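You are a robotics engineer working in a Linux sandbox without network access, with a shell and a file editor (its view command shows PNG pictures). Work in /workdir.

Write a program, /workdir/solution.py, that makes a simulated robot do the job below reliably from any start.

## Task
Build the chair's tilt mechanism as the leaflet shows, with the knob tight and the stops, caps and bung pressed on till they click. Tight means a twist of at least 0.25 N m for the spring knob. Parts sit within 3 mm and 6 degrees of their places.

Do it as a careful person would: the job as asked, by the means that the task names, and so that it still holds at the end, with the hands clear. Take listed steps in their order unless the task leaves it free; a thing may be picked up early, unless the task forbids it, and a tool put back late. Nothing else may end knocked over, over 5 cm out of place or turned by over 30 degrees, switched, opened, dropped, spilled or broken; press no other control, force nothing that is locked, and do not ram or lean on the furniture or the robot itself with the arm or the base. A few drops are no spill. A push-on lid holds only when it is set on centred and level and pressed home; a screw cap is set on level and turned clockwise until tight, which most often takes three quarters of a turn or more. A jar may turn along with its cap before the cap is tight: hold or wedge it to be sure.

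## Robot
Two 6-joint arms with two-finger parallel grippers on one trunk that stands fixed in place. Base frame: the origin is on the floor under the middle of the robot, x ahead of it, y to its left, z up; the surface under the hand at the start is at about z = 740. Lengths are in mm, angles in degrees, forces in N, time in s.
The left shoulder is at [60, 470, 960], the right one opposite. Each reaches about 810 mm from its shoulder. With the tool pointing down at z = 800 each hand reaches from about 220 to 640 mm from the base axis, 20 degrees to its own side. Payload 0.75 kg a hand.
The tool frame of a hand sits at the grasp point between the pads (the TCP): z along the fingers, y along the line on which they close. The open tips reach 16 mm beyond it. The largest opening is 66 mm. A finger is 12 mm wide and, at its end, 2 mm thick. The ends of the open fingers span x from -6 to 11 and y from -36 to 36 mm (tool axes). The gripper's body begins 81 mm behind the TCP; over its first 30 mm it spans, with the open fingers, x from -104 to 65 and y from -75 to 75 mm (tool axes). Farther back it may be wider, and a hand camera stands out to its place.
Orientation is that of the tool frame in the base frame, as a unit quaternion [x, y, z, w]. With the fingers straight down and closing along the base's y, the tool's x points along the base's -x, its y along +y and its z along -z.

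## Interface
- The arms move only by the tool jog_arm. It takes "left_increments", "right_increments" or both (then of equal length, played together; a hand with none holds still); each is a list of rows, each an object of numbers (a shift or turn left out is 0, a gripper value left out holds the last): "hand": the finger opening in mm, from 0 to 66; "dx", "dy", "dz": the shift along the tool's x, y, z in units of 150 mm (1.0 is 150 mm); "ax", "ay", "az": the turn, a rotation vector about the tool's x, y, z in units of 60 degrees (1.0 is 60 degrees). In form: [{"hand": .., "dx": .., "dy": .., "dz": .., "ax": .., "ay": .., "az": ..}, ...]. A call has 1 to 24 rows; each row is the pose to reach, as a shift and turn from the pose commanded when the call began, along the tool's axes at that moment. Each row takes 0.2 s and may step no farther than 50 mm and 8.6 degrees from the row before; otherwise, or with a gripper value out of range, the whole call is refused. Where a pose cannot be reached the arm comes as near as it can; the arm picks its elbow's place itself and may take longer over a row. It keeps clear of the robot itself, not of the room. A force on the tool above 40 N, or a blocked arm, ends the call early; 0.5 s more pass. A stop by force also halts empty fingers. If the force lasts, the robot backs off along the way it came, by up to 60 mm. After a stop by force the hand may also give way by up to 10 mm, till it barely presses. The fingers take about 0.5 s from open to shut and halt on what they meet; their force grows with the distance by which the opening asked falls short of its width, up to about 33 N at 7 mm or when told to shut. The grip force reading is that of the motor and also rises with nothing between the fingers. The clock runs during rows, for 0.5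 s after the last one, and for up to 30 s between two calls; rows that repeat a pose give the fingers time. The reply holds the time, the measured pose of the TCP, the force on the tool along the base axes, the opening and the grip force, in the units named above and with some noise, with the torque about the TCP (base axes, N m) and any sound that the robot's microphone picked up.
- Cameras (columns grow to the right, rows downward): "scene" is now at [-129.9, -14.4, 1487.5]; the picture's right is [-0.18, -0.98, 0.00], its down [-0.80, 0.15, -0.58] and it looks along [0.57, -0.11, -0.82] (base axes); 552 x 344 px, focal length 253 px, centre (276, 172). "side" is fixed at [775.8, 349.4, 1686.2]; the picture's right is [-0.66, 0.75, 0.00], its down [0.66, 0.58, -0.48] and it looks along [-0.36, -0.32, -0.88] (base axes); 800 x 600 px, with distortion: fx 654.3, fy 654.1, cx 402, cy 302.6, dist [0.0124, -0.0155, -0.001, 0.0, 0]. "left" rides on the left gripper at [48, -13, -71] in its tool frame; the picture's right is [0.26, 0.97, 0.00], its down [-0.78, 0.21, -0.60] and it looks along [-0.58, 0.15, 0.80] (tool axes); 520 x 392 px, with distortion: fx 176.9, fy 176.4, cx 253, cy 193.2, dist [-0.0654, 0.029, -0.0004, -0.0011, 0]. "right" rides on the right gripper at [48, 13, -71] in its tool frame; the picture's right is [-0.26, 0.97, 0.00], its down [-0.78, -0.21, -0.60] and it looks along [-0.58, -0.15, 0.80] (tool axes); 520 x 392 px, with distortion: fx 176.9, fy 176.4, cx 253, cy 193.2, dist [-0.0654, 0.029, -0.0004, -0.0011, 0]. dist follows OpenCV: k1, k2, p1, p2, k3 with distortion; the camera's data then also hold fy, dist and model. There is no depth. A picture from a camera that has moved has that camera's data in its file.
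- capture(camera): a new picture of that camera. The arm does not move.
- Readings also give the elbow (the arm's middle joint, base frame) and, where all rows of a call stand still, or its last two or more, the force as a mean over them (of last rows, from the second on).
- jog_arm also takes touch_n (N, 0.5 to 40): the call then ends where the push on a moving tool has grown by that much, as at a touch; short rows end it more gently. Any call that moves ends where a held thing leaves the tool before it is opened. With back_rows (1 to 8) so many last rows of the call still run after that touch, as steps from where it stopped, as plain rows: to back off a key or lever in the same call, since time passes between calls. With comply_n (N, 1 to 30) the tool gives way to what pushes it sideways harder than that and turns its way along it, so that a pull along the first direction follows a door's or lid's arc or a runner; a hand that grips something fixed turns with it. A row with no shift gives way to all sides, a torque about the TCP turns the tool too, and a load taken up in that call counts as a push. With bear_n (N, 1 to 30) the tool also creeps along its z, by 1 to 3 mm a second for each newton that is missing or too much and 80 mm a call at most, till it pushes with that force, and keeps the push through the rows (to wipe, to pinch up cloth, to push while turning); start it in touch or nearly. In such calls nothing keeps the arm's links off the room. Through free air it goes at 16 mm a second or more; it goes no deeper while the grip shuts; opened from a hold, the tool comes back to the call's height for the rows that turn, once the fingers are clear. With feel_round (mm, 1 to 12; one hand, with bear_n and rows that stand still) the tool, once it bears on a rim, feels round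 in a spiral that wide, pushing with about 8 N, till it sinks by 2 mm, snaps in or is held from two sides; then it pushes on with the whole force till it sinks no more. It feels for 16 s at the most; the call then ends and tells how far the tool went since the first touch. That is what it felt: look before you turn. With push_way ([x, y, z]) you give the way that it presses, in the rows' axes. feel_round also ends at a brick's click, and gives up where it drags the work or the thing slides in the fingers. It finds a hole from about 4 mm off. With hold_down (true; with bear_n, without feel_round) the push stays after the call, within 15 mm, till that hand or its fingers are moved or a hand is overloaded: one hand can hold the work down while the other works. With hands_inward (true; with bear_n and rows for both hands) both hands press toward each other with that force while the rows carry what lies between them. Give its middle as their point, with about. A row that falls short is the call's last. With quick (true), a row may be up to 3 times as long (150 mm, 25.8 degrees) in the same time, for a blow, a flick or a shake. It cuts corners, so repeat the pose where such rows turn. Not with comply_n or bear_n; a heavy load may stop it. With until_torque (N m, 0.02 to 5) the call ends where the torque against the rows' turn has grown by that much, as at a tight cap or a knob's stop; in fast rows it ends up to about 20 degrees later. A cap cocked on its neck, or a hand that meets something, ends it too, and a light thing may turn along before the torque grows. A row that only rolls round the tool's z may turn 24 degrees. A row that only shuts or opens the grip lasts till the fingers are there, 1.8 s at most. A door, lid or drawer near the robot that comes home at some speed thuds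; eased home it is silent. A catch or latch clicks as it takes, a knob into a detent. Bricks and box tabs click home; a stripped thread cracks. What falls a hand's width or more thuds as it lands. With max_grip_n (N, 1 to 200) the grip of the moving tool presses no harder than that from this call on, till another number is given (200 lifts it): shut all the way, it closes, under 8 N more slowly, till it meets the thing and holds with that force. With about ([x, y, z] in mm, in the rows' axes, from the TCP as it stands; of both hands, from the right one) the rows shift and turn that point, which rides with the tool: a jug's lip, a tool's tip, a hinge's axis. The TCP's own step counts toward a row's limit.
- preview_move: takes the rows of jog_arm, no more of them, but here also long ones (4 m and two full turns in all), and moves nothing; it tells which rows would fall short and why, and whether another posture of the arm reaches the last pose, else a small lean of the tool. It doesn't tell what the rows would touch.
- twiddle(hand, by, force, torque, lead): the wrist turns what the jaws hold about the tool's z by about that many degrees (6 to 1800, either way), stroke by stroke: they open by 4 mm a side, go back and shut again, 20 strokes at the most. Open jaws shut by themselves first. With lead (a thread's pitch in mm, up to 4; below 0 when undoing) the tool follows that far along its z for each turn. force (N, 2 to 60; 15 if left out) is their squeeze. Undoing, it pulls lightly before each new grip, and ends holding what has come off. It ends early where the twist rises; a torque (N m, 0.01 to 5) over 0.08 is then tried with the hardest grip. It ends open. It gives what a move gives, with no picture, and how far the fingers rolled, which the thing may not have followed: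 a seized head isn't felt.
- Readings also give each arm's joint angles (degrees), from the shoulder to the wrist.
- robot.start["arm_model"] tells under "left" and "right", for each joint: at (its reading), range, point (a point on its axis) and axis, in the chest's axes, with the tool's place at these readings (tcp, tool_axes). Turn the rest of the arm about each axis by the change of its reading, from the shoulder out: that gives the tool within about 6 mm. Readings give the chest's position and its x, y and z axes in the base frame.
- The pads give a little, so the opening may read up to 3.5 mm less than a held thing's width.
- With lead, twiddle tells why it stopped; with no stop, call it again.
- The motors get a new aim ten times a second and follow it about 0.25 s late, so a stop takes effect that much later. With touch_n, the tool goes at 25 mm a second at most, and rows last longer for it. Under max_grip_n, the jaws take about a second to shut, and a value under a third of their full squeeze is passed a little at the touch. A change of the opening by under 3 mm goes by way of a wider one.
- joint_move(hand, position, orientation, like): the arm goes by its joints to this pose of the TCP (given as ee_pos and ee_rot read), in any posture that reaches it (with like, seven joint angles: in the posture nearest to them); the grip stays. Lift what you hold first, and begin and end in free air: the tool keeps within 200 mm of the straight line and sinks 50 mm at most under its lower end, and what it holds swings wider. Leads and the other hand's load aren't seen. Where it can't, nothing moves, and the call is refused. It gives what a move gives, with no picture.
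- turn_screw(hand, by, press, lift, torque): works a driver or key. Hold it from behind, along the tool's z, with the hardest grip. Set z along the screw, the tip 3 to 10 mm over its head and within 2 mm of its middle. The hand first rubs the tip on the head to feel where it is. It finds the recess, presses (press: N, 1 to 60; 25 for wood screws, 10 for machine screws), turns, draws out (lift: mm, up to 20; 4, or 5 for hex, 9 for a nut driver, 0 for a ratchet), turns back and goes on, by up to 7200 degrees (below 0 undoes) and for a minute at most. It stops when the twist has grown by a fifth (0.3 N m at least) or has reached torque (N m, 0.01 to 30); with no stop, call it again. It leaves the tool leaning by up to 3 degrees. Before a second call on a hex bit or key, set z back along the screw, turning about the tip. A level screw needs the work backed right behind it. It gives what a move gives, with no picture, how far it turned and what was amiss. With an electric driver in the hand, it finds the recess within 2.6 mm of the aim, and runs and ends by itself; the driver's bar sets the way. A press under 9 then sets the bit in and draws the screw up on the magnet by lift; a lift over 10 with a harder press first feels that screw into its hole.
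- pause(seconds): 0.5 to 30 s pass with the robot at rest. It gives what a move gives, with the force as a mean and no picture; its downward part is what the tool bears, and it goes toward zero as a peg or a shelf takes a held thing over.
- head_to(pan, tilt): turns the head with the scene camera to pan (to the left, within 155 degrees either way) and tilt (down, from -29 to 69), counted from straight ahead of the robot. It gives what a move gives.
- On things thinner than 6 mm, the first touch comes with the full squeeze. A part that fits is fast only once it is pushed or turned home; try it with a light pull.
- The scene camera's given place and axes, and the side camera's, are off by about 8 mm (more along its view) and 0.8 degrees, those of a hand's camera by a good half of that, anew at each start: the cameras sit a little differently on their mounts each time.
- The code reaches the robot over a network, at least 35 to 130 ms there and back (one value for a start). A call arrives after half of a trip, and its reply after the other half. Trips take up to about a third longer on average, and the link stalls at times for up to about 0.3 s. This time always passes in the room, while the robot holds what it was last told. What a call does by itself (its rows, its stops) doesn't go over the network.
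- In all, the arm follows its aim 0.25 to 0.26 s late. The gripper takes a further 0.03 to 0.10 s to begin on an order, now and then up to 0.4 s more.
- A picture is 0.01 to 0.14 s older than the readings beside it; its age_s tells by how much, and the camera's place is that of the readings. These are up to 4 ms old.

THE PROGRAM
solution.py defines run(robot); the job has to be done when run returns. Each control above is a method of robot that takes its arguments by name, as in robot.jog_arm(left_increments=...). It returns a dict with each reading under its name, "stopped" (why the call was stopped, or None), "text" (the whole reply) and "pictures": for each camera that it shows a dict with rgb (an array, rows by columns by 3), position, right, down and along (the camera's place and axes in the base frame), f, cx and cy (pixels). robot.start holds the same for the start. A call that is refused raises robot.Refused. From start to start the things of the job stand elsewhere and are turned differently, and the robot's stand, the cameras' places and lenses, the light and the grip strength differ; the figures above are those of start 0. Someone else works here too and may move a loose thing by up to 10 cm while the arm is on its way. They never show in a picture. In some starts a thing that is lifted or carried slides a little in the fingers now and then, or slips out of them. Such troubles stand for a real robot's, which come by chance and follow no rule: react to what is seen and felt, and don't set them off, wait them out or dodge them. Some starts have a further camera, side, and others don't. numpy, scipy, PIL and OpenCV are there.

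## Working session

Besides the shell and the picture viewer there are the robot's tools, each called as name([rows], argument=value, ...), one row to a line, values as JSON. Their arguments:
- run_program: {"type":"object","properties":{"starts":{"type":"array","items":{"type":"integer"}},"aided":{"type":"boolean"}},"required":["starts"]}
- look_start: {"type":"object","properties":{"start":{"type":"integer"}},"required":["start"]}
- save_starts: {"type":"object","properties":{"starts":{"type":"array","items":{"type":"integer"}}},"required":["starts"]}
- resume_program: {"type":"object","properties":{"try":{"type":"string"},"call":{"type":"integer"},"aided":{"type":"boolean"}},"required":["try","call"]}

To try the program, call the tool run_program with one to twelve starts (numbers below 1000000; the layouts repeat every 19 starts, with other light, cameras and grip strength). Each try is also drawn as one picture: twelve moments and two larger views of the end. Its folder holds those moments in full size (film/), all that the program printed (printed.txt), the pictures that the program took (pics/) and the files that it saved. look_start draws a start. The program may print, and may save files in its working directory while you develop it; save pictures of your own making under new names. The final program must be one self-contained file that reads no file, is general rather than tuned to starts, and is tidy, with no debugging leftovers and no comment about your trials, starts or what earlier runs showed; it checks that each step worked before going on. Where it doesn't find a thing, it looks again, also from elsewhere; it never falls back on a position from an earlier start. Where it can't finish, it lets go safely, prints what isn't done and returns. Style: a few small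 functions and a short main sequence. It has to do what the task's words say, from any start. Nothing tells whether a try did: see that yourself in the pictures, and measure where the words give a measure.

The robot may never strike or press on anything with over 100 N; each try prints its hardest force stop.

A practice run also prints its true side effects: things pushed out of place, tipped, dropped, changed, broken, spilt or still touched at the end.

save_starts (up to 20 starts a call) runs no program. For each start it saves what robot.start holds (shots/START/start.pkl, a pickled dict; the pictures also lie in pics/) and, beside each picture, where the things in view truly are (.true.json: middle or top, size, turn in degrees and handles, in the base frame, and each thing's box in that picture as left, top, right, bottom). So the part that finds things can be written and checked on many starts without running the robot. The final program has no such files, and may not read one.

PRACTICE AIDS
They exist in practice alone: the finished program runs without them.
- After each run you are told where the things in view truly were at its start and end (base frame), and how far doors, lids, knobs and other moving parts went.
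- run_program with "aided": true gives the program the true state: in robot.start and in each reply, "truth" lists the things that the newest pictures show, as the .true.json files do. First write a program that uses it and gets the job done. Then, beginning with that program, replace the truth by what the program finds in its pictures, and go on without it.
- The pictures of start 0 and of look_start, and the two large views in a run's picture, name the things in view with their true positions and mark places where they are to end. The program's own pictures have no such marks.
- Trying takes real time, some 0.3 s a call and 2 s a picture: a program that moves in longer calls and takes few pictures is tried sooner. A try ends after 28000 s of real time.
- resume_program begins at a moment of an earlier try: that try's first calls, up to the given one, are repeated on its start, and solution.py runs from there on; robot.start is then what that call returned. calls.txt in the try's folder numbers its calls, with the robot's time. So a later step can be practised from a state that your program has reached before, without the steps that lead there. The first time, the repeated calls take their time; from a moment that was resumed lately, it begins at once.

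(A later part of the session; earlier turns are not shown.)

```bash
cd /workdir; wc -l src/*.py; cat src/job.py
```

```text
    22 src/aid.py
   310 src/arm.py
    58 src/dbg.py
   147 src/edge.py
   222 src/find.py
   221 src/geo.py
   380 src/hands.py
   537 src/job.py
   162 src/parts.py
   106 src/plan.py
   136 src/survey.py
    42 src/y1.py
    43 src/y2.py
  2386 total
from hands import *


def stand_under(name, place):
    low, high, up = corners(name).min(0), corners(name).max(0), np.argmax(place[2, :3])
    low[2] += 0.12 * high[2] * (high[2] > 100)
    low[up], high[up] = TRAY - HOMES[name], 0
    return [box(*zip(low, high), "wood")], place


def survey(bench):
    """Finds the plate, the trays and the parts."""
    bench.plate, views = calibrate(bench.robot, bench.arms)
    bench.table = Table(views)
    bench.loose, bench.stands = [], [peg for tray in bench.table.trays for peg in tray.pegs]
    for arm in bench.arms:
        arm.wall = 680 + arm.side * bench.table.middle
    for name in ("rocker", "lever", "pin", "seat", "washer", "bush", "pin cap", "lever cap", "knob", "spring", "bung", "stop"):
        count = sum(name == step[0] for step in STEPS)
        ways = (homes if name in HOMES else rests)(name, bench.table.trays)
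        places = detect(name, views, ways, bench.table, bench.things(), count + 2, 0.22 if name in HOMES else 0.4)[:count]
        bench.loose += [Part(name, place, name in HOMES) for place in places] + [Part(name, None) for _ in range(count - len(places))]
        bench.stands += [stand_under(name, place) for place in places if name in HOMES]
    bench.site = choose_site(bench)
    say('edge', bench.table.edge, 'site', bench.site[:2, 3], 'trays', [t.place[:2, 3] for t in bench.table.trays])


def inspect(bench, part, spot):
    """Looks from close by and from two sides whether the part is at the spot. Returns the pictures."""
    def poses(arm, turned, pitch, height):
        T = pose(spot, tool_axes(arm.outward(spot) + 180 + turned, pitch)) @ pose(-height / np.cos(np.radians(pitch)) * Z)
        return [T @ pose(aside * Y) for aside in np.linspace(-55, 55, 7)]

    def effort(arm, turned, pitch, height):
        strains = sum(strain(arm, T) for T in poses(arm, turned, pitch, height)[::3])
        return strains + abs(turned) / 20 + abs(pitch + 20) / 10 + height / 15 + arm.distance(spot) / 100

    def hindrance(arm, *how):
        way = poses(arm, *how)
        sights = [np.linspace((T @ arm.mount)[:3, 3], spot, 20)[:-3] for T in way[::6]]
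        hidden = sum(min(clearance(sight, body) for body in bodies) < 4 for sight in sights)
        return 3 * max(crowding(T, 66, bodies) for T in way) + 5 * hidden

    bodies, trays, name = bench.obstacles(part), bench.table.trays, part.name
    options = [(arm, *rest) for arm in bench.nearest(spot)
               for rest in grid((0, -45, 45), (-20, -30, -40, -5, 10), (125, 160) if long(name) else (75, 115))]
    best = cheapest(options, effort, hindrance)
    if best is None:
        return []
    arm, (first, second) = best[0], poses(*best)[::6]
    clear_hands(bench, arm)
    arm.travel(first, 66)
    views = [arm.look()]
    arm.move(second)
    views.append(arm.look())
    score, place = identify(name, spot[:2], views, all_rests(name, trays), bench.table, bench.scenery(part), 54 if long(name) else 15)
    say('inspect', name, arm.hand, best[1:], spot, round(score, 2), place is not None and (to_vector(place), part.kind.bore and bore_seen(name, place, views)))
    if place is not None: noted(arm, views[1], [(name, place)]) #dbg
    twins = [apply(T, middle(name)) for solids, T in bench.things(part) if solids is MODELS[name]]
    if score > 0.46 and all(np.linalg.norm(twin - apply(place, middle(name))) > 10 for twin in twins):
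        if part.kind.bore and bore_seen(name, place, views) < 0:
            place = place @ pose(2 * middle(name), turn(X, 180))
        part.place, part.sure = place, True
        verify(bench, part)
    return views


def look_round(bench, spot):
    """Pictures from above of the spot, or of the whole table if there is none."""
    views = []
    for arm in bench.arms if spot is None else bench.nearest(spot)[:1]:
        clear_hands(bench, arm)
        views += sweep(arm) + tour(arm, bench.plate[:3, 3]) if spot is None else tour(arm, spot)
    if spot is None:
        bench.table = Table(views)
    return views


def locate(bench, part):
    """Makes sure of the part's pose; if it has gone, searches round about and then everywhere."""
    spot = None if part.place is None else part.middle()
    for stage in range(2 * (spot is None), 3):
        if part.sure:
            return
        views = inspect(bench, part, spot) if stage == 0 else look_round(bench, spot if stage == 1 else None)
        if part.sure or not views:
            continue
        ways = all_rests(part.name, bench.table.trays)
        for guess in detect(part.name, views, ways, bench.table, bench.things(part), 4 + stage, 0.35)[:stage + 1]:
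            if not part.sure:
                inspect(bench, part, apply(guess, middle(part.name)))
    if not part.sure:
        part.place = None
        raise Trouble("the %s is not to be found" % part.name)


def free_places(bench, part, attitude, arms):
    """A few level places for the part that are clear of everything, the handiest for these arms first; the last arm counts most."""
    table, points, found = bench.table, apply(attitude, skin(part.name)), []
    far = min(tray.place[0, 3] for tray in table.trays) + 120
    spots = grid(np.arange(max(table.edge + 45, 290), far, 15), table.middle + np.arange(-540, 541, 15), [0])
    spots = spots[np.linalg.norm((spots - part.middle())[:, :2], axis=1) > 45]
    costs = sum(np.maximum(np.abs(arm.distance(spots) - 440) - 50, 0) ** 2 / softness for arm, softness in zip(arms[::-1], (30, 90)))
    costs = costs + 0.15 * np.linalg.norm((spots - part.middle())[:, :2], axis=1) + np.maximum(table.edge + 110 - spots[:, 0], 0)
    bodies = bench.zone + bench.stands + bench.things(part)
    for spot in spots[np.argsort(costs)]:
        beyond = np.array([tray.outside(points + spot) for tray in table.trays])
        on_tray = beyond.max(1).min() < -15
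        place = pose(spot + (TRAY if on_tray else TABLE) * Z)
        if (on_tray or beyond.min() > 25) and all(np.linalg.norm(place - other) > 50 for other in found):
            if all(clearance(apply(place, points), body, 28) >= 28 for body in bodies):
                found.append(place)
        if len(found) == 3:
            break
    return [place @ attitude for place in found]


def fitting_arms(bench, part, goal):
    """The arms that may fit the part, the likelier one first; a level part goes in from its own side."""
    return bench.nearest(apply(goal, 500 * Z))[:1] if part.kind.support else bench.nearest(goal[:3, 3])


def best_fitting(bench, part, place, goal):
    """The best plan for fitting the part as it lies at this place, or None."""
    if not part.kind.support and place[2, 2] < 0.99:
        return None
    plans = [plan_fitting(arm, Part(part.name, place), goal, bench.obstacles(part)) for arm in fitting_arms(bench, part, goal)]
    say('plans', part.name, [plan and (plan.arm.hand, round(plan.cost, 1)) for plan in plans])
    return min(filter(None, plans), key=lambda plan: plan.cost, default=None)


def lay_out(bench, part, goal):
    """Moves the part to a free place, turned as far toward the way in which it is fitted as one grip allows."""
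    name, arms, plans = part.name, bench.nearest(part.middle()), []
    fitter = fitting_arms(bench, part, goal)[0]
    attitudes = [] if part.kind.support else [resting(name, 0, -90)]
    attitudes += [resting(name, tilt, yaw * fitter.side) for tilt in part.kind.tilts if tilt % 180 for yaw in (-75, 75)]
    for rank, attitude in enumerate(attitudes):
        for arm in arms:
            for rest in free_places(bench, part, attitude, (arm, fitter)):
                if any(plan.cost < 20 + 10 * rank for plan in plans):
                    break
                plan = plan_laying(arm, part, rest, bench.obstacles(part))
                say('   laying', rank, arm.hand, rest[:3, 3], plan and round(plan.cost, 1))
                if plan:
                    later = best_fitting(bench, part, rest, goal)
                    plan.cost += 10 * rank + (min(later.cost, 25) if later else 25)
                    plans.append(plan)
    if not plans:
        part.sure = False
        raise Trouble("the %s cannot be taken" % name)
    plan = min(plans, key=lambda plan: plan.cost)
    clear_hands(bench, plan.arm)
    take(bench, part, plan).set_down(plan.goal)


def put_aside(hold):
    """Sets the held part down on a free place, tilted as it is; if it is long or there is none, where it came from."""
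    bench, arm, part, options = hold.bench, hold.arm, hold.part, [(25, hold.part.place)]
    part.place = hold.place()
    for yaw in () if long(part.name) else (0, 40, -40, 80, -80):
        R = turn(Z, yaw) @ part.place[:3, :3]
        attitude = pose((*(R @ -middle(part.name))[:2], -(corners(part.name) @ R[2]).min()), R)
        for place in free_places(bench, part, attitude, (arm,)):
            for higher in (0, 4, 8, 16):
                T = pose(higher * Z) @ place @ inv(hold.held)
                cost = strain(arm, T) + strain(arm, pose(40 * Z) @ T) + crowding(T, hold.width + 10, bench.obstacles(part))
                options.append((cost + higher + abs(yaw) / 40, pose(higher * Z) @ place))
    hold.set_down(min(options, key=lambda option: option[0])[1])


def seek_plate(bench):
    """Finds the plate wherever it has got to, first with the head and then from close by."""
    for arm in bench.arms:
        clear_hands(bench, arm)
    guess = find_plate(bench.robot)
    arm = bench.nearest(guess[:3, 3])[0]
    found = [(view, plate_in(view, guess, 56)[0]) for view in tour(arm, guess[:3, 3] + 20 * Z)]
    if not found:
        raise Trouble("the plate is out of sight")
    half = stud_side(found) if len(bench.fitted) < 4 else flat(0, 0, 180 * (guess[:, 0] @ bench.plate[:, 0] < 0))
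    view, T = max(found, key=lambda f: plate_in(f[0], f[0].place @ f[1] @ half, 0)[1])
    bench.plate = view.place @ T @ half
    say('seek', to_vector(bench.plate))
    bench.relock(arm, view)


def recover(bench):
    """After a mishap, puts a carried part aside or notes where it fell, and looks anew for what may have moved."""
    hands = [(hand_model(arm.gap), arm.true()) for arm in bench.arms]
    touched = [part for part in bench.loose if part.place is not None
               and min(clearance(apply(part.place, skin(part.name)), hand) for hand in hands) < 6]
    for hold in [arm.busy for arm in bench.arms if isinstance(arm.busy, Hold) and arm.busy.part in bench.loose]:
        hold.arm.jog([hold.arm.aim] * 3)
        say('recover', hold.part.name, hold.arm.gap, hold.place()[:3, 3])
        if hold.gripping():
            hold.withdraw()
            put_aside(hold)
        else:
            hold.part.place = pose((TRAY - hold.place()[2, 3]) * Z) @ hold.place()
            hold.let_go()
    if bench.lost:
        seek_plate(bench)
    for part in touched:
        part.sure = False
        locate(bench, part)


def corridors(plate):
    """The room that the hands need beside the plate for the pin and the lever."""
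    return [([box(xs, np.add(y, (-25, 25)), (-20, 80), "")], plate) for xs, y in (((-130, 205), -10), ((-245, 130), -62))]


def choose_site(bench):
    """Where the plate is best worked on: well on the table, within reach, and with room for the rods."""
    ends = grid((-75, 75), np.linspace(-110, 110, 9), [6])
    rods = np.vstack([grid(np.arange(60, 206, 5), (-28, -10, 8), [22]), grid(np.arange(-245, -60, 5), (-80, -62, -44), [25])])
    knob = next(part for part in bench.loose if part.name == "knob")
    turner = None if knob.place is None else bench.nearest(knob.middle())[0]

    def cost(site):
        stud = apply(site, STUD)
        gaps = [clearance(apply(site, ends), body) for body in bench.table.bodies]
        gaps.append(min([25] + [clearance(apply(site, rods), stand) for stand in bench.stands]))
        far = min(max(arm.distance(stud) - 535, 0) / 7 + 8 * (arm is not turner) for arm in bench.arms)
        return (far + max(max(bench.table.edge + 140, 360) - site[0, 3], 0) / 12
                + abs(site[1, 3] + 30) / 60 + np.sum(10 * np.exp(-np.array(gaps) / 6)))

    spots = grid(np.arange(max(bench.table.edge + 100, 345), 450, 10), np.arange(-130, 80, 10))
    return min((flat(x, y, -90, TABLE) for x, y in spots), key=cost)


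def clear_way(bench, spots, turning):
    """Moves loose parts out of the plate's way over these spots, and out of the room that the work needs."""
    outline = grid((-80, 80), (-115, 115), (-20, 8))
    ways = [np.vstack([apply(a, outline), apply(b, outline)]) for a, b in zip(spots, spots[1:])]
    bench.zone = [([Block(points, "")], np.eye(4)) for points in ways] + corridors(spots[-1]) * (len(bench.fitted) < 10)
    bench.zone += [([box((-95, 95), (-125, 125), (-20, 80), "")], spots[-1])] + [([Rod(152, -20, 8, "", PIVOT * Y)], T) for T in turning]

    def in_the_way(part):
        return part.place is not None and any(clearance(apply(part.place, skin(part.name)), body) < 3 for body in bench.zone)

    for part in bench.loose:
        if part.name not in HOMES and in_the_way(part):
            locate(bench, part)
            if in_the_way(part):
                lay_out(bench, part, bench.site @ dict(STEPS)[part.name])


def drag(bench, shift):
    """Slides the plate by one of its cheeks or by the stud."""
    def tool(x, y, z, heading, pitch):
        return bench.plate @ pose((x, y, z), tool_axes(heading, pitch)) @ pose((-3.3, 0, -11))

    def effort(arm, *how):
        return sum(strain(arm, pose(at) @ tool(*how)) for at in (0 * Z, 80 * Z, shift, shift + 80 * Z)) + abs(how[4]) / 10 + how[2] / 5

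    grips = np.vstack([grid((-38.2, 38.2), [PIVOT[1]], (13, 22), (-90, 90), range(-40, 41, 10)),
                       grid([0], [STUD[1]], [60], range(0, 360, 30), range(-40, 1, 10))])
    options = [(arm, *how) for arm in bench.arms for how in grips]
    best = cheapest(options, effort, lambda arm, *how: crowding(tool(*how), (15, 36), bench.obstacles()))
    if best is None:
        raise Trouble("the plate is out of reach")
    (arm, *how), before = best, bench.plate
    say('drag', arm.hand, how, shift, round(effort(arm, *how), 1))
    clear_hands(bench, arm)
    arm.travel(pose(80 * Z) @ tool(*how), 50)
    bench.relock(arm, arm.look())
    if np.linalg.norm(gap_between(before, bench.plate)) < 20:
        arm.move(pose(45 * Z) @ tool(*how), 36, 2)
        arm.move(tool(*how), within=1.5, step=10)
        arm.grip(0)
        held, end = inv(arm.true()) @ bench.plate, pose(shift + 2 * Z) @ arm.true()
        for _ in range(2):
            arm.move(end, step=10, trust=0.5)
        arm.relax()
        bench.plate = arm.true() @ held
        arm.grip(36)
        arm.retreat(80 * Z)
        bench.relock(arm, arm.look())


def spin(bench, by):
    """Turns the plate with the open fingers as a spanner between its cheeks."""
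    def tool(heading, turned=0, z=0):
        T = flat(*apply(bench.plate, PIVOT)[:2], heading_of(bench.plate[:, 0]) + turned, TABLE + 23 + z)
        return T @ pose(R=tool_axes(heading - 54 * np.sign(by), 0)) @ pose(-3.3 * X)

    arm, before = bench.nearest(apply(bench.plate, PIVOT))[0], bench.plate
    by -= 360 * arm.side * (by * arm.side > 140)
    by += 12 * np.sign(by)
    heading = 90 if by * arm.side < 0 else 270
    say('spin', arm.hand, round(by), heading)
    clear_hands(bench, arm)
    arm.travel(tool(heading, 0, 100), 36)
    bench.relock(arm, arm.look())
    if np.linalg.norm(gap_between(before, bench.plate)) < 20:
        arm.move(tool(heading, 0, 45), 12, 1.5)
        if not arm.move(tool(heading), within=3, step=10):
            arm.retreat(100 * Z)
            raise Trouble("the fingers did not get between the cheeks")
        arm.grip(66)
        by = np.clip(by, arm.q[5] - 165, arm.q[5] + 165)
        for turned in np.linspace(0, by, int(abs(by) / 45) + 2)[1:]:
            arm.move(tool(heading, turned, -1.5), trust=0, step=10)
        by -= 14 * np.sign(by)
        arm.move(tool(heading, by), trust=0)
        arm.grip(12)
        arm.retreat(100 * Z)
        bench.plate = bench.plate @ pose(PIVOT) @ flat(0, 0, by) @ pose(-PIVOT)
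        bench.relock(arm, arm.look())


def place_plate(bench):
    """Slides the plate to its site and, while the rocker is not in, turns its stud away from the robot."""
    built = len(bench.fitted) > 3
    spots = np.array([bench.site[:3, 3] + more * Y for more in sorted(range(-120, 121, 10), key=abs)])
    room = np.min([tray.outside(spots) for tray in bench.table.trays], axis=0).clip(max=170)
    for _ in range(8):
        twist, pivot = wrapped(-90 - heading_of(bench.plate[:, 0])) * (not built), apply(bench.plate, PIVOT * Y)
        far = abs(twist) > 30
        shift = ((spots[room.argmax()] if far else apply(bench.site, PIVOT * Y)) - pivot) * (1, 1, 0)
        shift *= np.linalg.norm(shift) > (45 if built else 20 if far else 12)
        there = pose(shift) @ bench.plate
        turned = there @ pose(PIVOT) @ flat(0, 0, twist) @ pose(-PIVOT)
        say('plate at', bench.plate[:2, 3], round(twist))
        if not shift.any() and abs(twist) < 7:
            return
        clear_way(bench, [bench.plate, there, turned, bench.site], [there] * int(far))
        if shift.any():
            drag(bench, shift)
        else:
            spin(bench, twist)
    raise Trouble("the plate does not come to its site")


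def make_ready(bench, part, seat):
    """A plan for fitting the part, which is first laid out more handily if need be."""
    for last in (False, False, True, True):
        locate(bench, part)
        plan = best_fitting(bench, part, part.place, bench.plate @ seat)
        if plan and (last or plan.cost < 20):
            return plan
        lay_out(bench, part, bench.plate @ seat)
    raise Trouble("the %s cannot be brought to its place" % part.name)


def steady(bench, part, plan):
    """Has the other hand hold the plate down, hold the last part home, or keep away, as this part needs."""
    arm, other, support = plan.arm, bench.other(plan.arm), part.kind.support
    if support is None:
        return clear_hands(bench, arm)
    if arm.busy:
        arm.busy.let_go()
    if support == "brace" and not isinstance(other.busy, Brace):
        clear_hands(bench, other)
        near = (inv(bench.plate) @ plan.goal)[1, 3] < -30
        spots = [(-62 * other.side, y, 4) for y in ((-35, -88) if near else (18, 25, 40))]
        Brace(bench, other, spots, [(hand_model(50), plan.goal @ plan.grasp), (MODELS[part.name], plan.goal)])
    if support == "back":
        if other.busy is not bench.last:
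            clear_hands(bench, other)
            bench.last.resume()
        bench.last.urge(0.5, 3, bench.last.offset()[:2])


def push_home(hold):
    """Puts the part in and presses it home; a rod is taken anew half way."""
    kind = hold.kind
    hold.enter(kind.entry, kind.aim)
    if kind.stage:
        hold.slide(kind.stage[0])
        hold.shift_grip(kind.stage[1] * Z)
        hold.sight()
    hold.slide(-3)


def make_click(hold):
    """Presses the part, which has been let go, till it has clicked and stays on."""
    bench, back = hold.bench, hold.bench.other(hold.arm).busy
    for _ in range(3):
        hold.press()
        if isinstance(back, Hold):
            back.drive(-3, 3)
            back.arm.relax()
        seated = hold.sits()
        say('   sounds', bench.sounds)
        if hold.clicked() or not seated:
            break
    return seated


def start_thread(hold):
    """Sets the knob on the stud and turns it till the thread holds it against a light pull."""
    arm, entry = hold.arm, hold.kind.entry
    for aside in ((0, 0), (2, 0), (-1, 2), (-1, -2)):
        hold.line_up(entry + 4, aside)
        hold.drive(entry - 5, hold.kind.force, 0)
        arm.roll(290, 20)
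        hold.note('rolled')
        before = hold.offset()[2]
        arm.push(4 * Z, arm.q)
        hold.note('pulled')
        pulled = hold.offset()[2]
        arm.relax()
        if pulled < min(before + 1.6, entry - 1):
            return
        arm.retreat(10 * Z)
        arm.roll(-290, 20)
        hold.sight()
    raise Trouble("the knob's thread does not take")


def tighten(hold):
    """Turns the knob stroke by stroke till it has twice withstood more twist than is asked for; tells whether it did."""
    bench, arm, knob, stops = hold.bench, hold.arm, hold.bench.fitted[-1], 0
    if not arm.busy:
        clear_hands(bench, arm)
        arm.travel(hold.tool(50), 64)
    for _ in range(16):
        arm.grip(64)
        arm.roll(-150 - arm.q[5], 22)
        bench.relock(arm, arm.look())
        arm.land(pose(apply(bench.plate @ knob.place, 31 * Z), frame(-bench.plate[:3, 2], arm.true()[:3, 0])), -Z)
        arm.grip(0)
        before = arm.q[5]
        free = arm.roll(295, 12.4, until_torque=0.4)
        knob.place[2, 3] = max(knob.place[2, 3] - (arm.q[5] - before) / 360 * PITCH, hold.seat[2, 3])
        say('stroke', round(arm.q[5] - before), free, arm.gap, round(knob.place[2, 3], 1), arm.reply[arm.hand + '_ft_torque'][2])
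        stops = 0 if free else stops + 1
        tight = stops > 1 and arm.q[5] - before < 60 and knob.place[2, 3] < hold.seat[2, 3] + THREAD / 2
        if tight or not hold.gripping():
            break
    hold.let_go()
    return tight


def fit_part(bench):
    """Brings the leaflet's next part to its seat; the hand still holds it."""
    name, seat = STEPS[len(bench.fitted)]
    if len(bench.fitted) < 11 and KINDS[name].support != "back":
        place_plate(bench)
    clear_way(bench, [bench.plate], [])
    side = apply(bench.plate @ seat, 300 * Z)
    part = min((p for p in bench.loose if p.name == name), key=lambda p: np.inf if p.place is None else np.linalg.norm(p.middle() - side))
    plan = make_ready(bench, part, seat)
    seat = inv(bench.plate) @ plan.goal
    if name == "knob":
        seat = seat @ flat(0, 0, plan.arm.posture(plan.goal @ plan.grasp)[5] + 140)
    steady(bench, part, plan)
    hold = take(bench, part, plan)
    hold.offer(seat)
    (start_thread if name == "knob" else push_home)(hold)
    bench.loose.remove(part)
    bench.fitted.append(Part(name, seat @ pose(THREAD * (name == "knob") * Z)))
    bench.last = hold


def secure(bench):
    """Tightens or clicks the part just fitted and sees that it stays, unless the next step needs it held."""
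    hold, following = bench.last, STEPS[len(bench.fitted):]
    if following and KINDS[following[0][0]].support == "back":
        return
    if hold.part.name == "knob":
        if not tighten(hold) and (hold.sits() or not strayed(bench)):
            raise Trouble("the knob does not get tight")
        return
    if hold.arm.busy:
        hold.let_go()
    if (not hold.sits() or (hold.kind.clicks and not make_click(hold))) and strayed(bench):
        return
    if hold.kind.clicks and not hold.clicked():
        bench.doubts.append("the %s was not heard to click" % hold.part.name)


def strayed(bench):
    """The last part is not seen in its seat: tells whether it lies anywhere else, so that it has to be fitted anew."""
    fitted = bench.fitted.pop()
    part = Part(fitted.name, bench.plate @ fitted.place)
    say('NOT SEATED')
    try:
        locate(bench, part)
    except Trouble:
        bench.doubts.append("the %s does not show well in its seat, nor anywhere else" % part.name)
    away = part.sure and np.linalg.norm(part.middle() - apply(bench.plate @ fitted.place, middle(part.name))) > 8
    if away:
        bench.loose.append(part)
    else:
        bench.fitted.append(fitted)
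    return away


def attempt(action, bench, tries=4):
    """Carries out an action, and again if it goes wrong."""
    for failed in range(tries):
        try:
            say('=====', len(bench.fitted) - (action is secure) - (action is survey), action.__name__, '#%d' % bench.robot.n)
            if failed:
                recover(bench)
            return action(bench)
        except (Trouble, bench.robot.Refused) as trouble:
            print("Trouble:", trouble)
            say('TROUBLE', trouble, '#%d' % bench.robot.n)
            if failed + 1 == tries:
                raise Trouble(trouble)
        finally: #dbg
            checkpoint(bench.robot, dict(bench=bench, action=action.__name__))


def leave(bench):
    """Puts down whatever is carried and takes both hands away."""
    for action in (recover, lambda bench: clear_hands(bench, bench.arms[0]), lambda bench: clear_hands(bench, bench.arms[1])):
        try:
            action(bench)
        except (Trouble, bench.robot.Refused) as trouble:
            print("Trouble on leaving:", trouble)


def build(bench):
    if bench.site is None:
        attempt(survey, bench)
    for _ in range(len(STEPS) + 4):
        if len(bench.fitted) < len(STEPS):
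            attempt(fit_part, bench)
            attempt(secure, bench)
            verify(bench, bench.fitted[-1])


def run(robot):
    bench = Bench(robot)
    try:
        build(bench)
    except Trouble as trouble:
        bench.doubts.append(str(trouble))
    leave(bench)
    undone = bench.doubts + ["the %s is not fitted" % name for name, _ in STEPS[len(bench.fitted):]]
    print("Not done: " + "; ".join(undone) if undone else "The mechanism is built.")
```

```bash
cd /workdir; cat src/hands.py
```

```text
from plan import *

SLIDES = np.array([to_pose(v) for v in grid(np.arange(-9, 9.1, 1.5), [0], np.arange(-9, 9.1, 1.5), [0], np.arange(-20, 21, 4), [0])])


class Bench:
    """The arms, and what is known of the things on the table. Fitted parts have their places in the plate's frame."""

    def __init__(self, robot):
        self.robot, self.sounds = robot, []
        self.arms = [Arm(robot, hand, self.sounds) for hand in ("left", "right")]
        self.plate = self.table = self.site = self.last = None
        self.lost = False
        self.loose, self.fitted, self.stands, self.zone, self.doubts = [], [], [], [], []

    def work(self):
        return [(MODELS["plate"], self.plate)] + [(MODELS[p.name], self.plate @ p.place) for p in self.fitted]

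    def things(self, but=None):
        return self.work() + [(MODELS[p.name], p.place) for p in self.loose if p is not but and p.place is not None]

    def scenery(self, but=None):
        return self.table.bodies + self.things(but)

    def obstacles(self, but=None):
        stands = [s for s in self.stands if but is None or but.place is None or clearance(but.middle()[None], s) > 12]
        return [GROUND] + stands + self.scenery(but)

    def other(self, arm):
        return self.arms[arm is self.arms[0]]

    def nearest(self, point):
        """The arms, the one nearer to the point first."""
        return sorted(self.arms, key=lambda arm: arm.distance(point))

    def relock(self, arm, view, held=()):
        """Finds the plate anew in a picture, near where it was or else farther off."""
        other, C, found = self.other(arm), inv(view.place), []
        fixed = view.seen([*held, (hand_model(other.gap), other.true())])
        level = flat(*self.plate[:2, 3], heading_of(self.plate[:, 0]), TABLE)

        def others(T):
            return fixed + [(MODELS[p.name], T @ p.place) for p in self.fitted]

        for doubt, step, twist in ((6, 3, 3), (32, 4, 20), (110, 6, 28)):
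            steps = np.arange(-doubt, doubt + 0.1, step)
            moves = C @ level @ np.array([flat(*g) for g in grid(steps, steps, np.linspace(-twist, twist, 5 if twist < 5 else 15))])
            T = moves[np.argmax(scan(view, (MODELS["plate"], C @ level), others(C @ level), moves, step, 2 * step))]
            x, _, ((good, count),) = fit([(view, MODELS["plate"], lambda x: T @ to_pose(x), lambda x: others(T @ to_pose(x)))],
                                         (6, 6, 1.5, 0.6, 0.6, 3), (12, 8, 5, 3, 2, 2)[doubt < 10:])
            found.append((3 * good - count - 60 * (doubt > 10), good / (count + 10), view.place @ T @ to_pose(x)))
            say('   plate', to_vector(inv(level) @ found[-1][2]), good, count)
            if found[-1][1] > 0.66:
                break
        _, share, plate = max(found, key=lambda f: f[0])
        self.lost = share < 0.4
        if self.lost:
            raise Trouble("the plate is not to be seen")
        self.plate = plate


def noted(arm, view, items): #dbg
    C = inv(view.place) #dbg
    arm.robot.notes.append((arm.robot.n - 1, arm.hand, arm.mount, view.gap, [(n, C @ T) for n, T in items])) #dbg


class Brace:
    """Shut fingers that hold the plate down."""

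    def __init__(self, bench, arm, spots, keep_off):
        def tool(up, spot, heading, pitch):
            return pose(apply(bench.plate, spot) + up * Z, tool_axes(heading, pitch)) @ pose((-3.3, 0, -16))

        def effort(*how):
            return strain(arm, tool(0, *how)) + strain(arm, tool(70, *how)) + abs(how[2]) / 10

        bodies, self.arm = bench.obstacles() + keep_off, arm
        options = [(spot, *way) for spot in spots for way in grid(range(0, 360, 30), range(-30, 45, 15))]
        how = cheapest(options, effort, lambda *how: crowding(tool(5, *how), 10, bodies))
        if how is None:
            raise Trouble("the plate cannot be held down")
        say('brace', arm.hand, how)
        arm.travel(tool(70, *how), 0)
        bench.relock(arm, arm.look())
        arm.busy = self
        arm.move(tool(10, *how), within=2.5)
        arm.move(tool(-1.5, *how), trust=0, step=4)
        arm.push(-16 * Z, arm.q, (3.3, 0, 16), steps=5)

    def let_go(self):
        self.arm.relax()
        self.arm.busy = None
        self.arm.retreat(50 * Z)


class Hold:
    """A part in a hand, and the seat on the plate that it is brought to."""

    def __init__(self, bench, arm, part):
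        self.bench, self.arm, self.part, self.kind = bench, arm, part, part.kind
        self.spot, self.lead, self.seat, self.outside = part.kind.spot, 0 * Z, None, None

    def close(self, place):
        """Shuts the fingers on the part, which they draw to their middle."""
        held = inv(self.arm.true()) @ place
        spot = apply(held, self.spot) * (1, 0, 1)
        self.held = self.taken = pose(spot, frame(held[:3, 2] * (1, 0, 1), held[:3, 0])) @ pose(-self.spot)
        self.arm.grip(0)
        self.arm.jog([self.arm.aim] * 2)
        self.width, self.arm.busy = self.arm.gap, self

    def gripping(self):
        return 0.5 * self.kind.width < self.arm.gap < self.width + 5

    def levered(self):
        """Whether a part that is held beside its axis has caught on something and prises the fingers apart."""
        return self.spot[:2].any() and self.arm.gap > self.width + 0.5

    def clicked(self):
        return self.kind.clicks and self.bench.sounds[-1:] == ["snap"]

    def let_go(self):
        self.arm.relax()
        self.arm.grip(min(max(self.width, self.kind.width) + 12, 66))
        self.arm.busy = None
        self.arm.retreat(-45 * self.arm.true()[:3, 2])

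    def place(self):
        return self.arm.true() @ self.held

    def goal(self):
        return self.bench.plate @ self.seat

    def offset(self):
        """How far the part's leading point is from where it belongs, along the axes of the seat."""
        return apply(inv(self.goal()) @ self.place(), self.lead) - self.lead

    def tool(self, out, aside=(0, 0)):
        """The tool pose that has the part so far out of its seat."""
        return self.goal() @ pose((*aside, out)) @ inv(self.held)

    def sight(self):
        """Looks again at the plate and at the part in the fingers."""
        arm, bench, name = self.arm, self.bench, self.part.name
        view, tool = arm.look(), arm.true()
        if not self.gripping():
            raise Trouble("the %s has slipped out" % name)
        bench.relock(arm, view, [(MODELS[name], self.place())])
        about, work = pose(apply(tool @ self.taken, self.spot), tool[:3, :3]), bench.work()
        place = adjust(name, tool @ self.taken, [view], work, (1.2, 0.5, 1.2, 0.5, 1.0, 0.5), about)[0]
        say('   held', *adjust.last, likeness(name, place, [view], work))
        if likeness(name, place, [view], work)[0] < 0.3:
            moves = about @ SLIDES @ inv(about)
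            slid = moves[np.argmax(likeness(name, tool @ self.taken, [view], work, moves))] @ tool @ self.taken
            slid = adjust(name, slid, [view], work, (1.2, 0.5, 1.2, 0.5, 2.0, 0.5), about)[0]
            say('SLID?', to_vector(inv(about) @ slid @ inv(tool @ self.taken) @ about), likeness(name, slid, [view], work))
            if likeness(name, slid, [view], work)[0] > 0.6:
                place, self.taken = slid, inv(tool) @ slid
        self.held = inv(tool) @ place
        verify(bench, self)
        noted(arm, view, [(name, place), ('plate', bench.plate)] + [(p.name, bench.plate @ p.place) for p in bench.fitted])

    def note(self, label): #dbg
        say('    ', label, self.offset(), [l[:60] for l in extra(self.arm.reply)], '#%d' % self.arm.robot.n) #dbg

    def offer(self, seat):
        """Brings the part before its seat, looking first from above and then from close by."""
        self.seat, out = seat, self.kind.entry + 12
        self.bench.sounds.clear()
        above = pose(max(848 - apply(self.goal() @ pose(out * Z), corners(self.part.name))[:, 2].min(), 0) * Z)
        self.arm.travel(above @ self.tool(out))
        self.sight()
        if above[2, 3] > 20 and not self.kind.support:
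            self.arm.move(above @ self.tool(out), within=3)
        self.arm.move(self.tool(out))
        self.line_up(out - 6, (0, 0))
        self.sight()
        self.outside = self.place()[:3, 3] + 4 * self.goal()[:3, 2]

    def line_up(self, out, aside):
        first = [self.arm.reach(self.tool(out + 2, self.offset()[:2]))]
        self.arm.land(self.tool(out, aside), -self.goal()[:3, 2], apply(self.held, self.lead), first)
        self.note('L')

    def urge(self, step, force, aside, sway=(0, 0)):
        """Aims a step farther in from where the part is, and adds a push along the way in."""
        axes = self.goal()[:3, :3]
        q = self.arm.reach(self.tool(self.offset()[2] - step, np.add(aside, sway)))
        self.arm.push(-force * axes[:, 2], q, apply(self.held, self.lead), axes @ (*sway, -step))
        self.note('u%d' % force)
        return self.offset()

    def drive(self, to, limit, least=2):
        """Pushes the part in to a depth; where it sticks, pushes harder and wiggles. Returns its track.

        Without a least force it only feels its way and yields to the sides; else it keeps its line.
        """
        track, force, step, stuck = [self.offset()], least, 2.5, 0
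        line, give = track[0][:2], -0.4 if least else 0.5
        while track[-1][2] > to and force <= limit and not self.clicked() and not self.levered():
            last = track[-1]
            sway = 1.2 * (stuck > 2) * turn(Z, 120 * stuck)[:2, 0]
            at = self.urge(min(step, max(last[2] - to + 0.5, 1.5)), force, line + give * (last[:2] - line), sway)
            if at[2] > 6:
                self.bench.sounds.clear()
            line = line + 0.3 * (at[:2] - line) * (force > 0 == least)
            if last[2] - at[2] > max(0.6 * step, 1.2):
                force, step, stuck = max(force - 2, least), min(1.5 * step + 1, 8 if least else 2.5), 0
            elif last[2] - at[2] > 0.6:
                force, step, stuck = max(force, 2), 1.5, 0
            else:
                force, step, stuck = force + (0.7 if 1 < stuck < 6 else 2), 1, stuck + 1
            track.append(at)
        return np.array(track)

    def enter(self, edge, centre=(0, 0)):
        """Tries the likeliest spots round the centre till the part is past a rim that it meets so far out."""
        steps, ends, drift = grid(*[np.arange(-6, 6.1, 0.3)] * 2), [], np.zeros(2)
        ray = unit(self.goal()[:3, 3] + edge * self.goal()[:3, 2] - (self.arm.true() @ self.arm.mount)[:3, 3]) @ self.goal()[:3, :2]
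        doubt = (1.15 + np.linalg.norm(self.lead[:2]) / 100) ** 2 * np.eye(2) + 1.6 ** 2 * np.outer(ray, ray)
        spots, past = steps + centre, max(edge - 4.5 - np.linalg.norm(self.spot[:2]) / 22, 3.5)
        for _ in range(16):
            chance = np.exp(-0.5 * (steps @ np.linalg.inv(doubt) * steps).sum(1))
            for end in ends:
                sunk = end[-1, 2] < max(e[-1, 2] for e in ends) - 0.8 and not self.spot[:2].any()
                near = np.exp(-np.linalg.norm(spots[:, None] - end[-1 if sunk else 0:, :2], axis=2).min(1) ** 4)
                chance *= 1 + (2 if sunk else -0.85) * near
            goal = spots[np.argmax(cv2.GaussianBlur(chance.reshape(41, 41), (0, 0), 2.5))]
            self.line_up(edge + 2.5, goal - drift)
            track = self.drive(past, 5 if self.spot[:2].any() else 6.5, 0)
            if self.levered():
                track = track[:1 + np.argmax(track[:, 2] < edge - 2)]
                track[:, 2] = np.maximum(track[:, 2], edge)
            if self.clicked() or (track[-1, 2] <= past and np.linalg.norm(track[-1, :2] - centre) < 6):
                self.lead = self.spot
                return
            ends.append(track[track[:, 2] < track[-1, 2] + 1])
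            drift += 0.4 * np.clip(ends[-1][0, :2] - goal, -2, 2)
        raise Trouble("the %s does not go in" % self.part.name)

    def slide(self, to):
        """Pushes the part on to a depth; where it is held up well short of that, searches for the way past."""
        for _ in range(4):
            track = self.drive(to, self.kind.force)
            caught = self.levered()
            self.arm.relax()
            self.sight()
            self.note('seen')
            if self.clicked() or (self.offset()[2] < max(to, 0) + 5 and not caught):
                return
            self.enter(track[-2:][0, 2] if caught else self.offset()[2], track[0, :2] / 2)
        raise Trouble("the %s does not go home" % self.part.name)

    def press(self):
        """Presses on the end of the part with the shut fingertips till it clicks."""
        tool, end, forces = self.tool(0), corners(self.part.name)[:, 2].max() * Z, (2, 5, 9, 13, 17, 21)
        tip = 3.3 - 5 * np.clip(3 * tool[:3, 0] @ self.goal()[:3, 2], -1, 1), 0, 16
        finger = Hold(self.bench, self.arm, self.part)
        finger.seat, finger.spot, finger.lead = self.seat, end, end
        finger.held = pose(tip) @ inv(pose(apply(self.goal(), end), tool[:3, :3])) @ self.goal()
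        self.arm.move(finger.tool(12), 0)
        finger.line_up(5, (0, 0))
        before = self.clicked()
        for force in forces[:3] if before else forces:
            finger.urge(np.clip(finger.offset()[2], 1, 4), force, (0, 0))
            if self.clicked() and not before:
                break
        self.arm.relax()
        self.arm.move(finger.tool(12))
        self.arm.move(finger.tool(12) @ pose(-35 * Z), 50)

    def shift_grip(self, spot):
        """Lets the rod lie in its hole and takes it again farther back."""
        self.arm.relax()
        self.arm.grip(34)
        place = self.place()
        self.arm.move(pose(place[:3, :3] @ (spot - self.spot)) @ self.arm.true(), within=1.2, step=10)
        self.spot = self.lead = spot
        self.close(place)

    def resume(self):
        """Takes hold of the fitted part again."""
        self.arm.travel(self.tool(0) @ pose(-60 * Z), self.width + 14)
        self.bench.relock(self.arm, self.arm.look())
        self.arm.move(self.tool(0) @ pose(-12 * Z), within=2)
        self.arm.move(self.tool(0), within=1.5, step=5)
        self.close(self.goal())
        self.drive(-3, 4)

    def sits(self):
        """Looks whether the part that was let go is in its seat."""
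        name, view = self.part.name, self.arm.look()
        self.bench.relock(self.arm, view)
        work = [body for body in self.bench.work() if not np.allclose(body[1], self.goal())]
        place = adjust(name, self.goal(), [view], work, (1.5, 1.5, 2, 0.5, 0.5, 0.5), self.goal())[0]
        miss = (inv(self.goal()) @ place)[:3, 3]
        say('   seated', *adjust.last, likeness(name, place, [view], work))
        noted(self.arm, view, [(name, place), ('plate', self.bench.plate)] + [(p.name, self.bench.plate @ p.place) for p in self.bench.fitted[:-1]])
        return np.linalg.norm(miss[:2]) < 3 and miss[2] < 4 and likeness(name, place, [view], work)[0] > 0.15

    def withdraw(self):
        """Draws the part out of the work, if it is in it."""
        if self.outside is not None:
            self.arm.relax()
            self.arm.retreat(self.outside - self.place()[:3, 3])
        self.outside = None

    def set_down(self, place):
        """Lowers the part till it rests, and lets go."""
        T = place @ inv(self.held)
        self.arm.travel(pose(40 * Z) @ T)
        self.arm.move(pose(8 * Z) @ T, within=2.5, step=12)
        self.arm.move(pose(-2.5 * Z) @ T, trust=0, step=3)
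        self.part.place = self.place()
        self.let_go()


def approach(bench, part, plan, opening):
    """Brings the open hand up to the part, and looks twice on the way to learn just how it lies."""
    def tool(aside, back):
        return part.place @ plan.grasp @ pose((0, aside, -back))

    def effort(aside, wide):
        return strain(arm, tool(aside, 60)) + 5 * (aside == 0) + 3 * (wide < 66)

    def hindrance(aside, wide):
        return sum(crowding(tool(aside * k, 30 + 30 * k), wide, bench.obstacles()) for k in (1, 0.5))

    def look(reach):
        view, moves = arm.look(), shifts(reach)
        guess = moves[np.argmax(likeness(name, part.place, [view], bodies, moves, 2))] @ part.place
        score, place = judge(name, guess, [view], bodies, (4, 4, 1.5, sway, sway, 4), (6, 4, 3, 2))
        say('   look', apply(place, middle(name)) - part.middle(), round(score, 2))
        noted(arm, view, [(name, place)])
        if score < 0.4:
            raise Trouble("the %s is not where it was" % name)
        return view, place

    def advance(back):
        if not arm.move(tool(0, back), opening, 2):
            raise Trouble("the way to the %s is blocked" % name)

    arm, name, bodies, part.sure = plan.arm, part.name, bench.scenery(part), False
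    sway = 1 if abs(part.place[2, 2]) > 0.99 or name in HOMES else 4
    aside, wide = cheapest([(aside, wide) for aside in (35, -35, 0) for wide in (66, opening)], effort, hindrance) or (0, opening)
    arm.travel(tool(aside, 60), wide)
    first, part.place = look(18)
    advance(30)
    part.place = adjust(name, part.place, [first, look(0)[0]], bodies, (4, 4, 3, sway, sway, 4))[0]
    say('   second', *adjust.last)
    verify(bench, part)
    advance(10)


def take(bench, part, plan):
    """Grips the part and lifts it."""
    arm, kind, opening = plan.arm, part.kind, min(part.kind.width + 12, 66)
    say('take', part.name, arm.hand, round(plan.cost, 1), part.middle(), to_vector(plan.grasp))
    approach(bench, part, plan, opening)
    hold, T = Hold(bench, arm, part), part.place @ plan.grasp
    for higher in (0, 2, 4):
        arm.move(pose(higher * Z) @ T, within=1.5, step=5)
        hold.close(part.place)
        say('   grasp', to_vector(inv(T) @ arm.true()), arm.gap)
        if arm.gap < kind.width + 2:
            break
        arm.grip(opening)
    if abs(arm.gap - kind.width) > 3.5:
        hold.let_go()
        raise Trouble("the %s was not gripped well" % part.name)
    arm.retreat(35 * Z)
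    return hold


def clear_hands(bench, arm):
    """Has both hands let go of the work, and sends the other one out of this one's way."""
    for each in bench.arms:
        if each.busy:
            each.busy.let_go()
    bench.other(arm).park()
```

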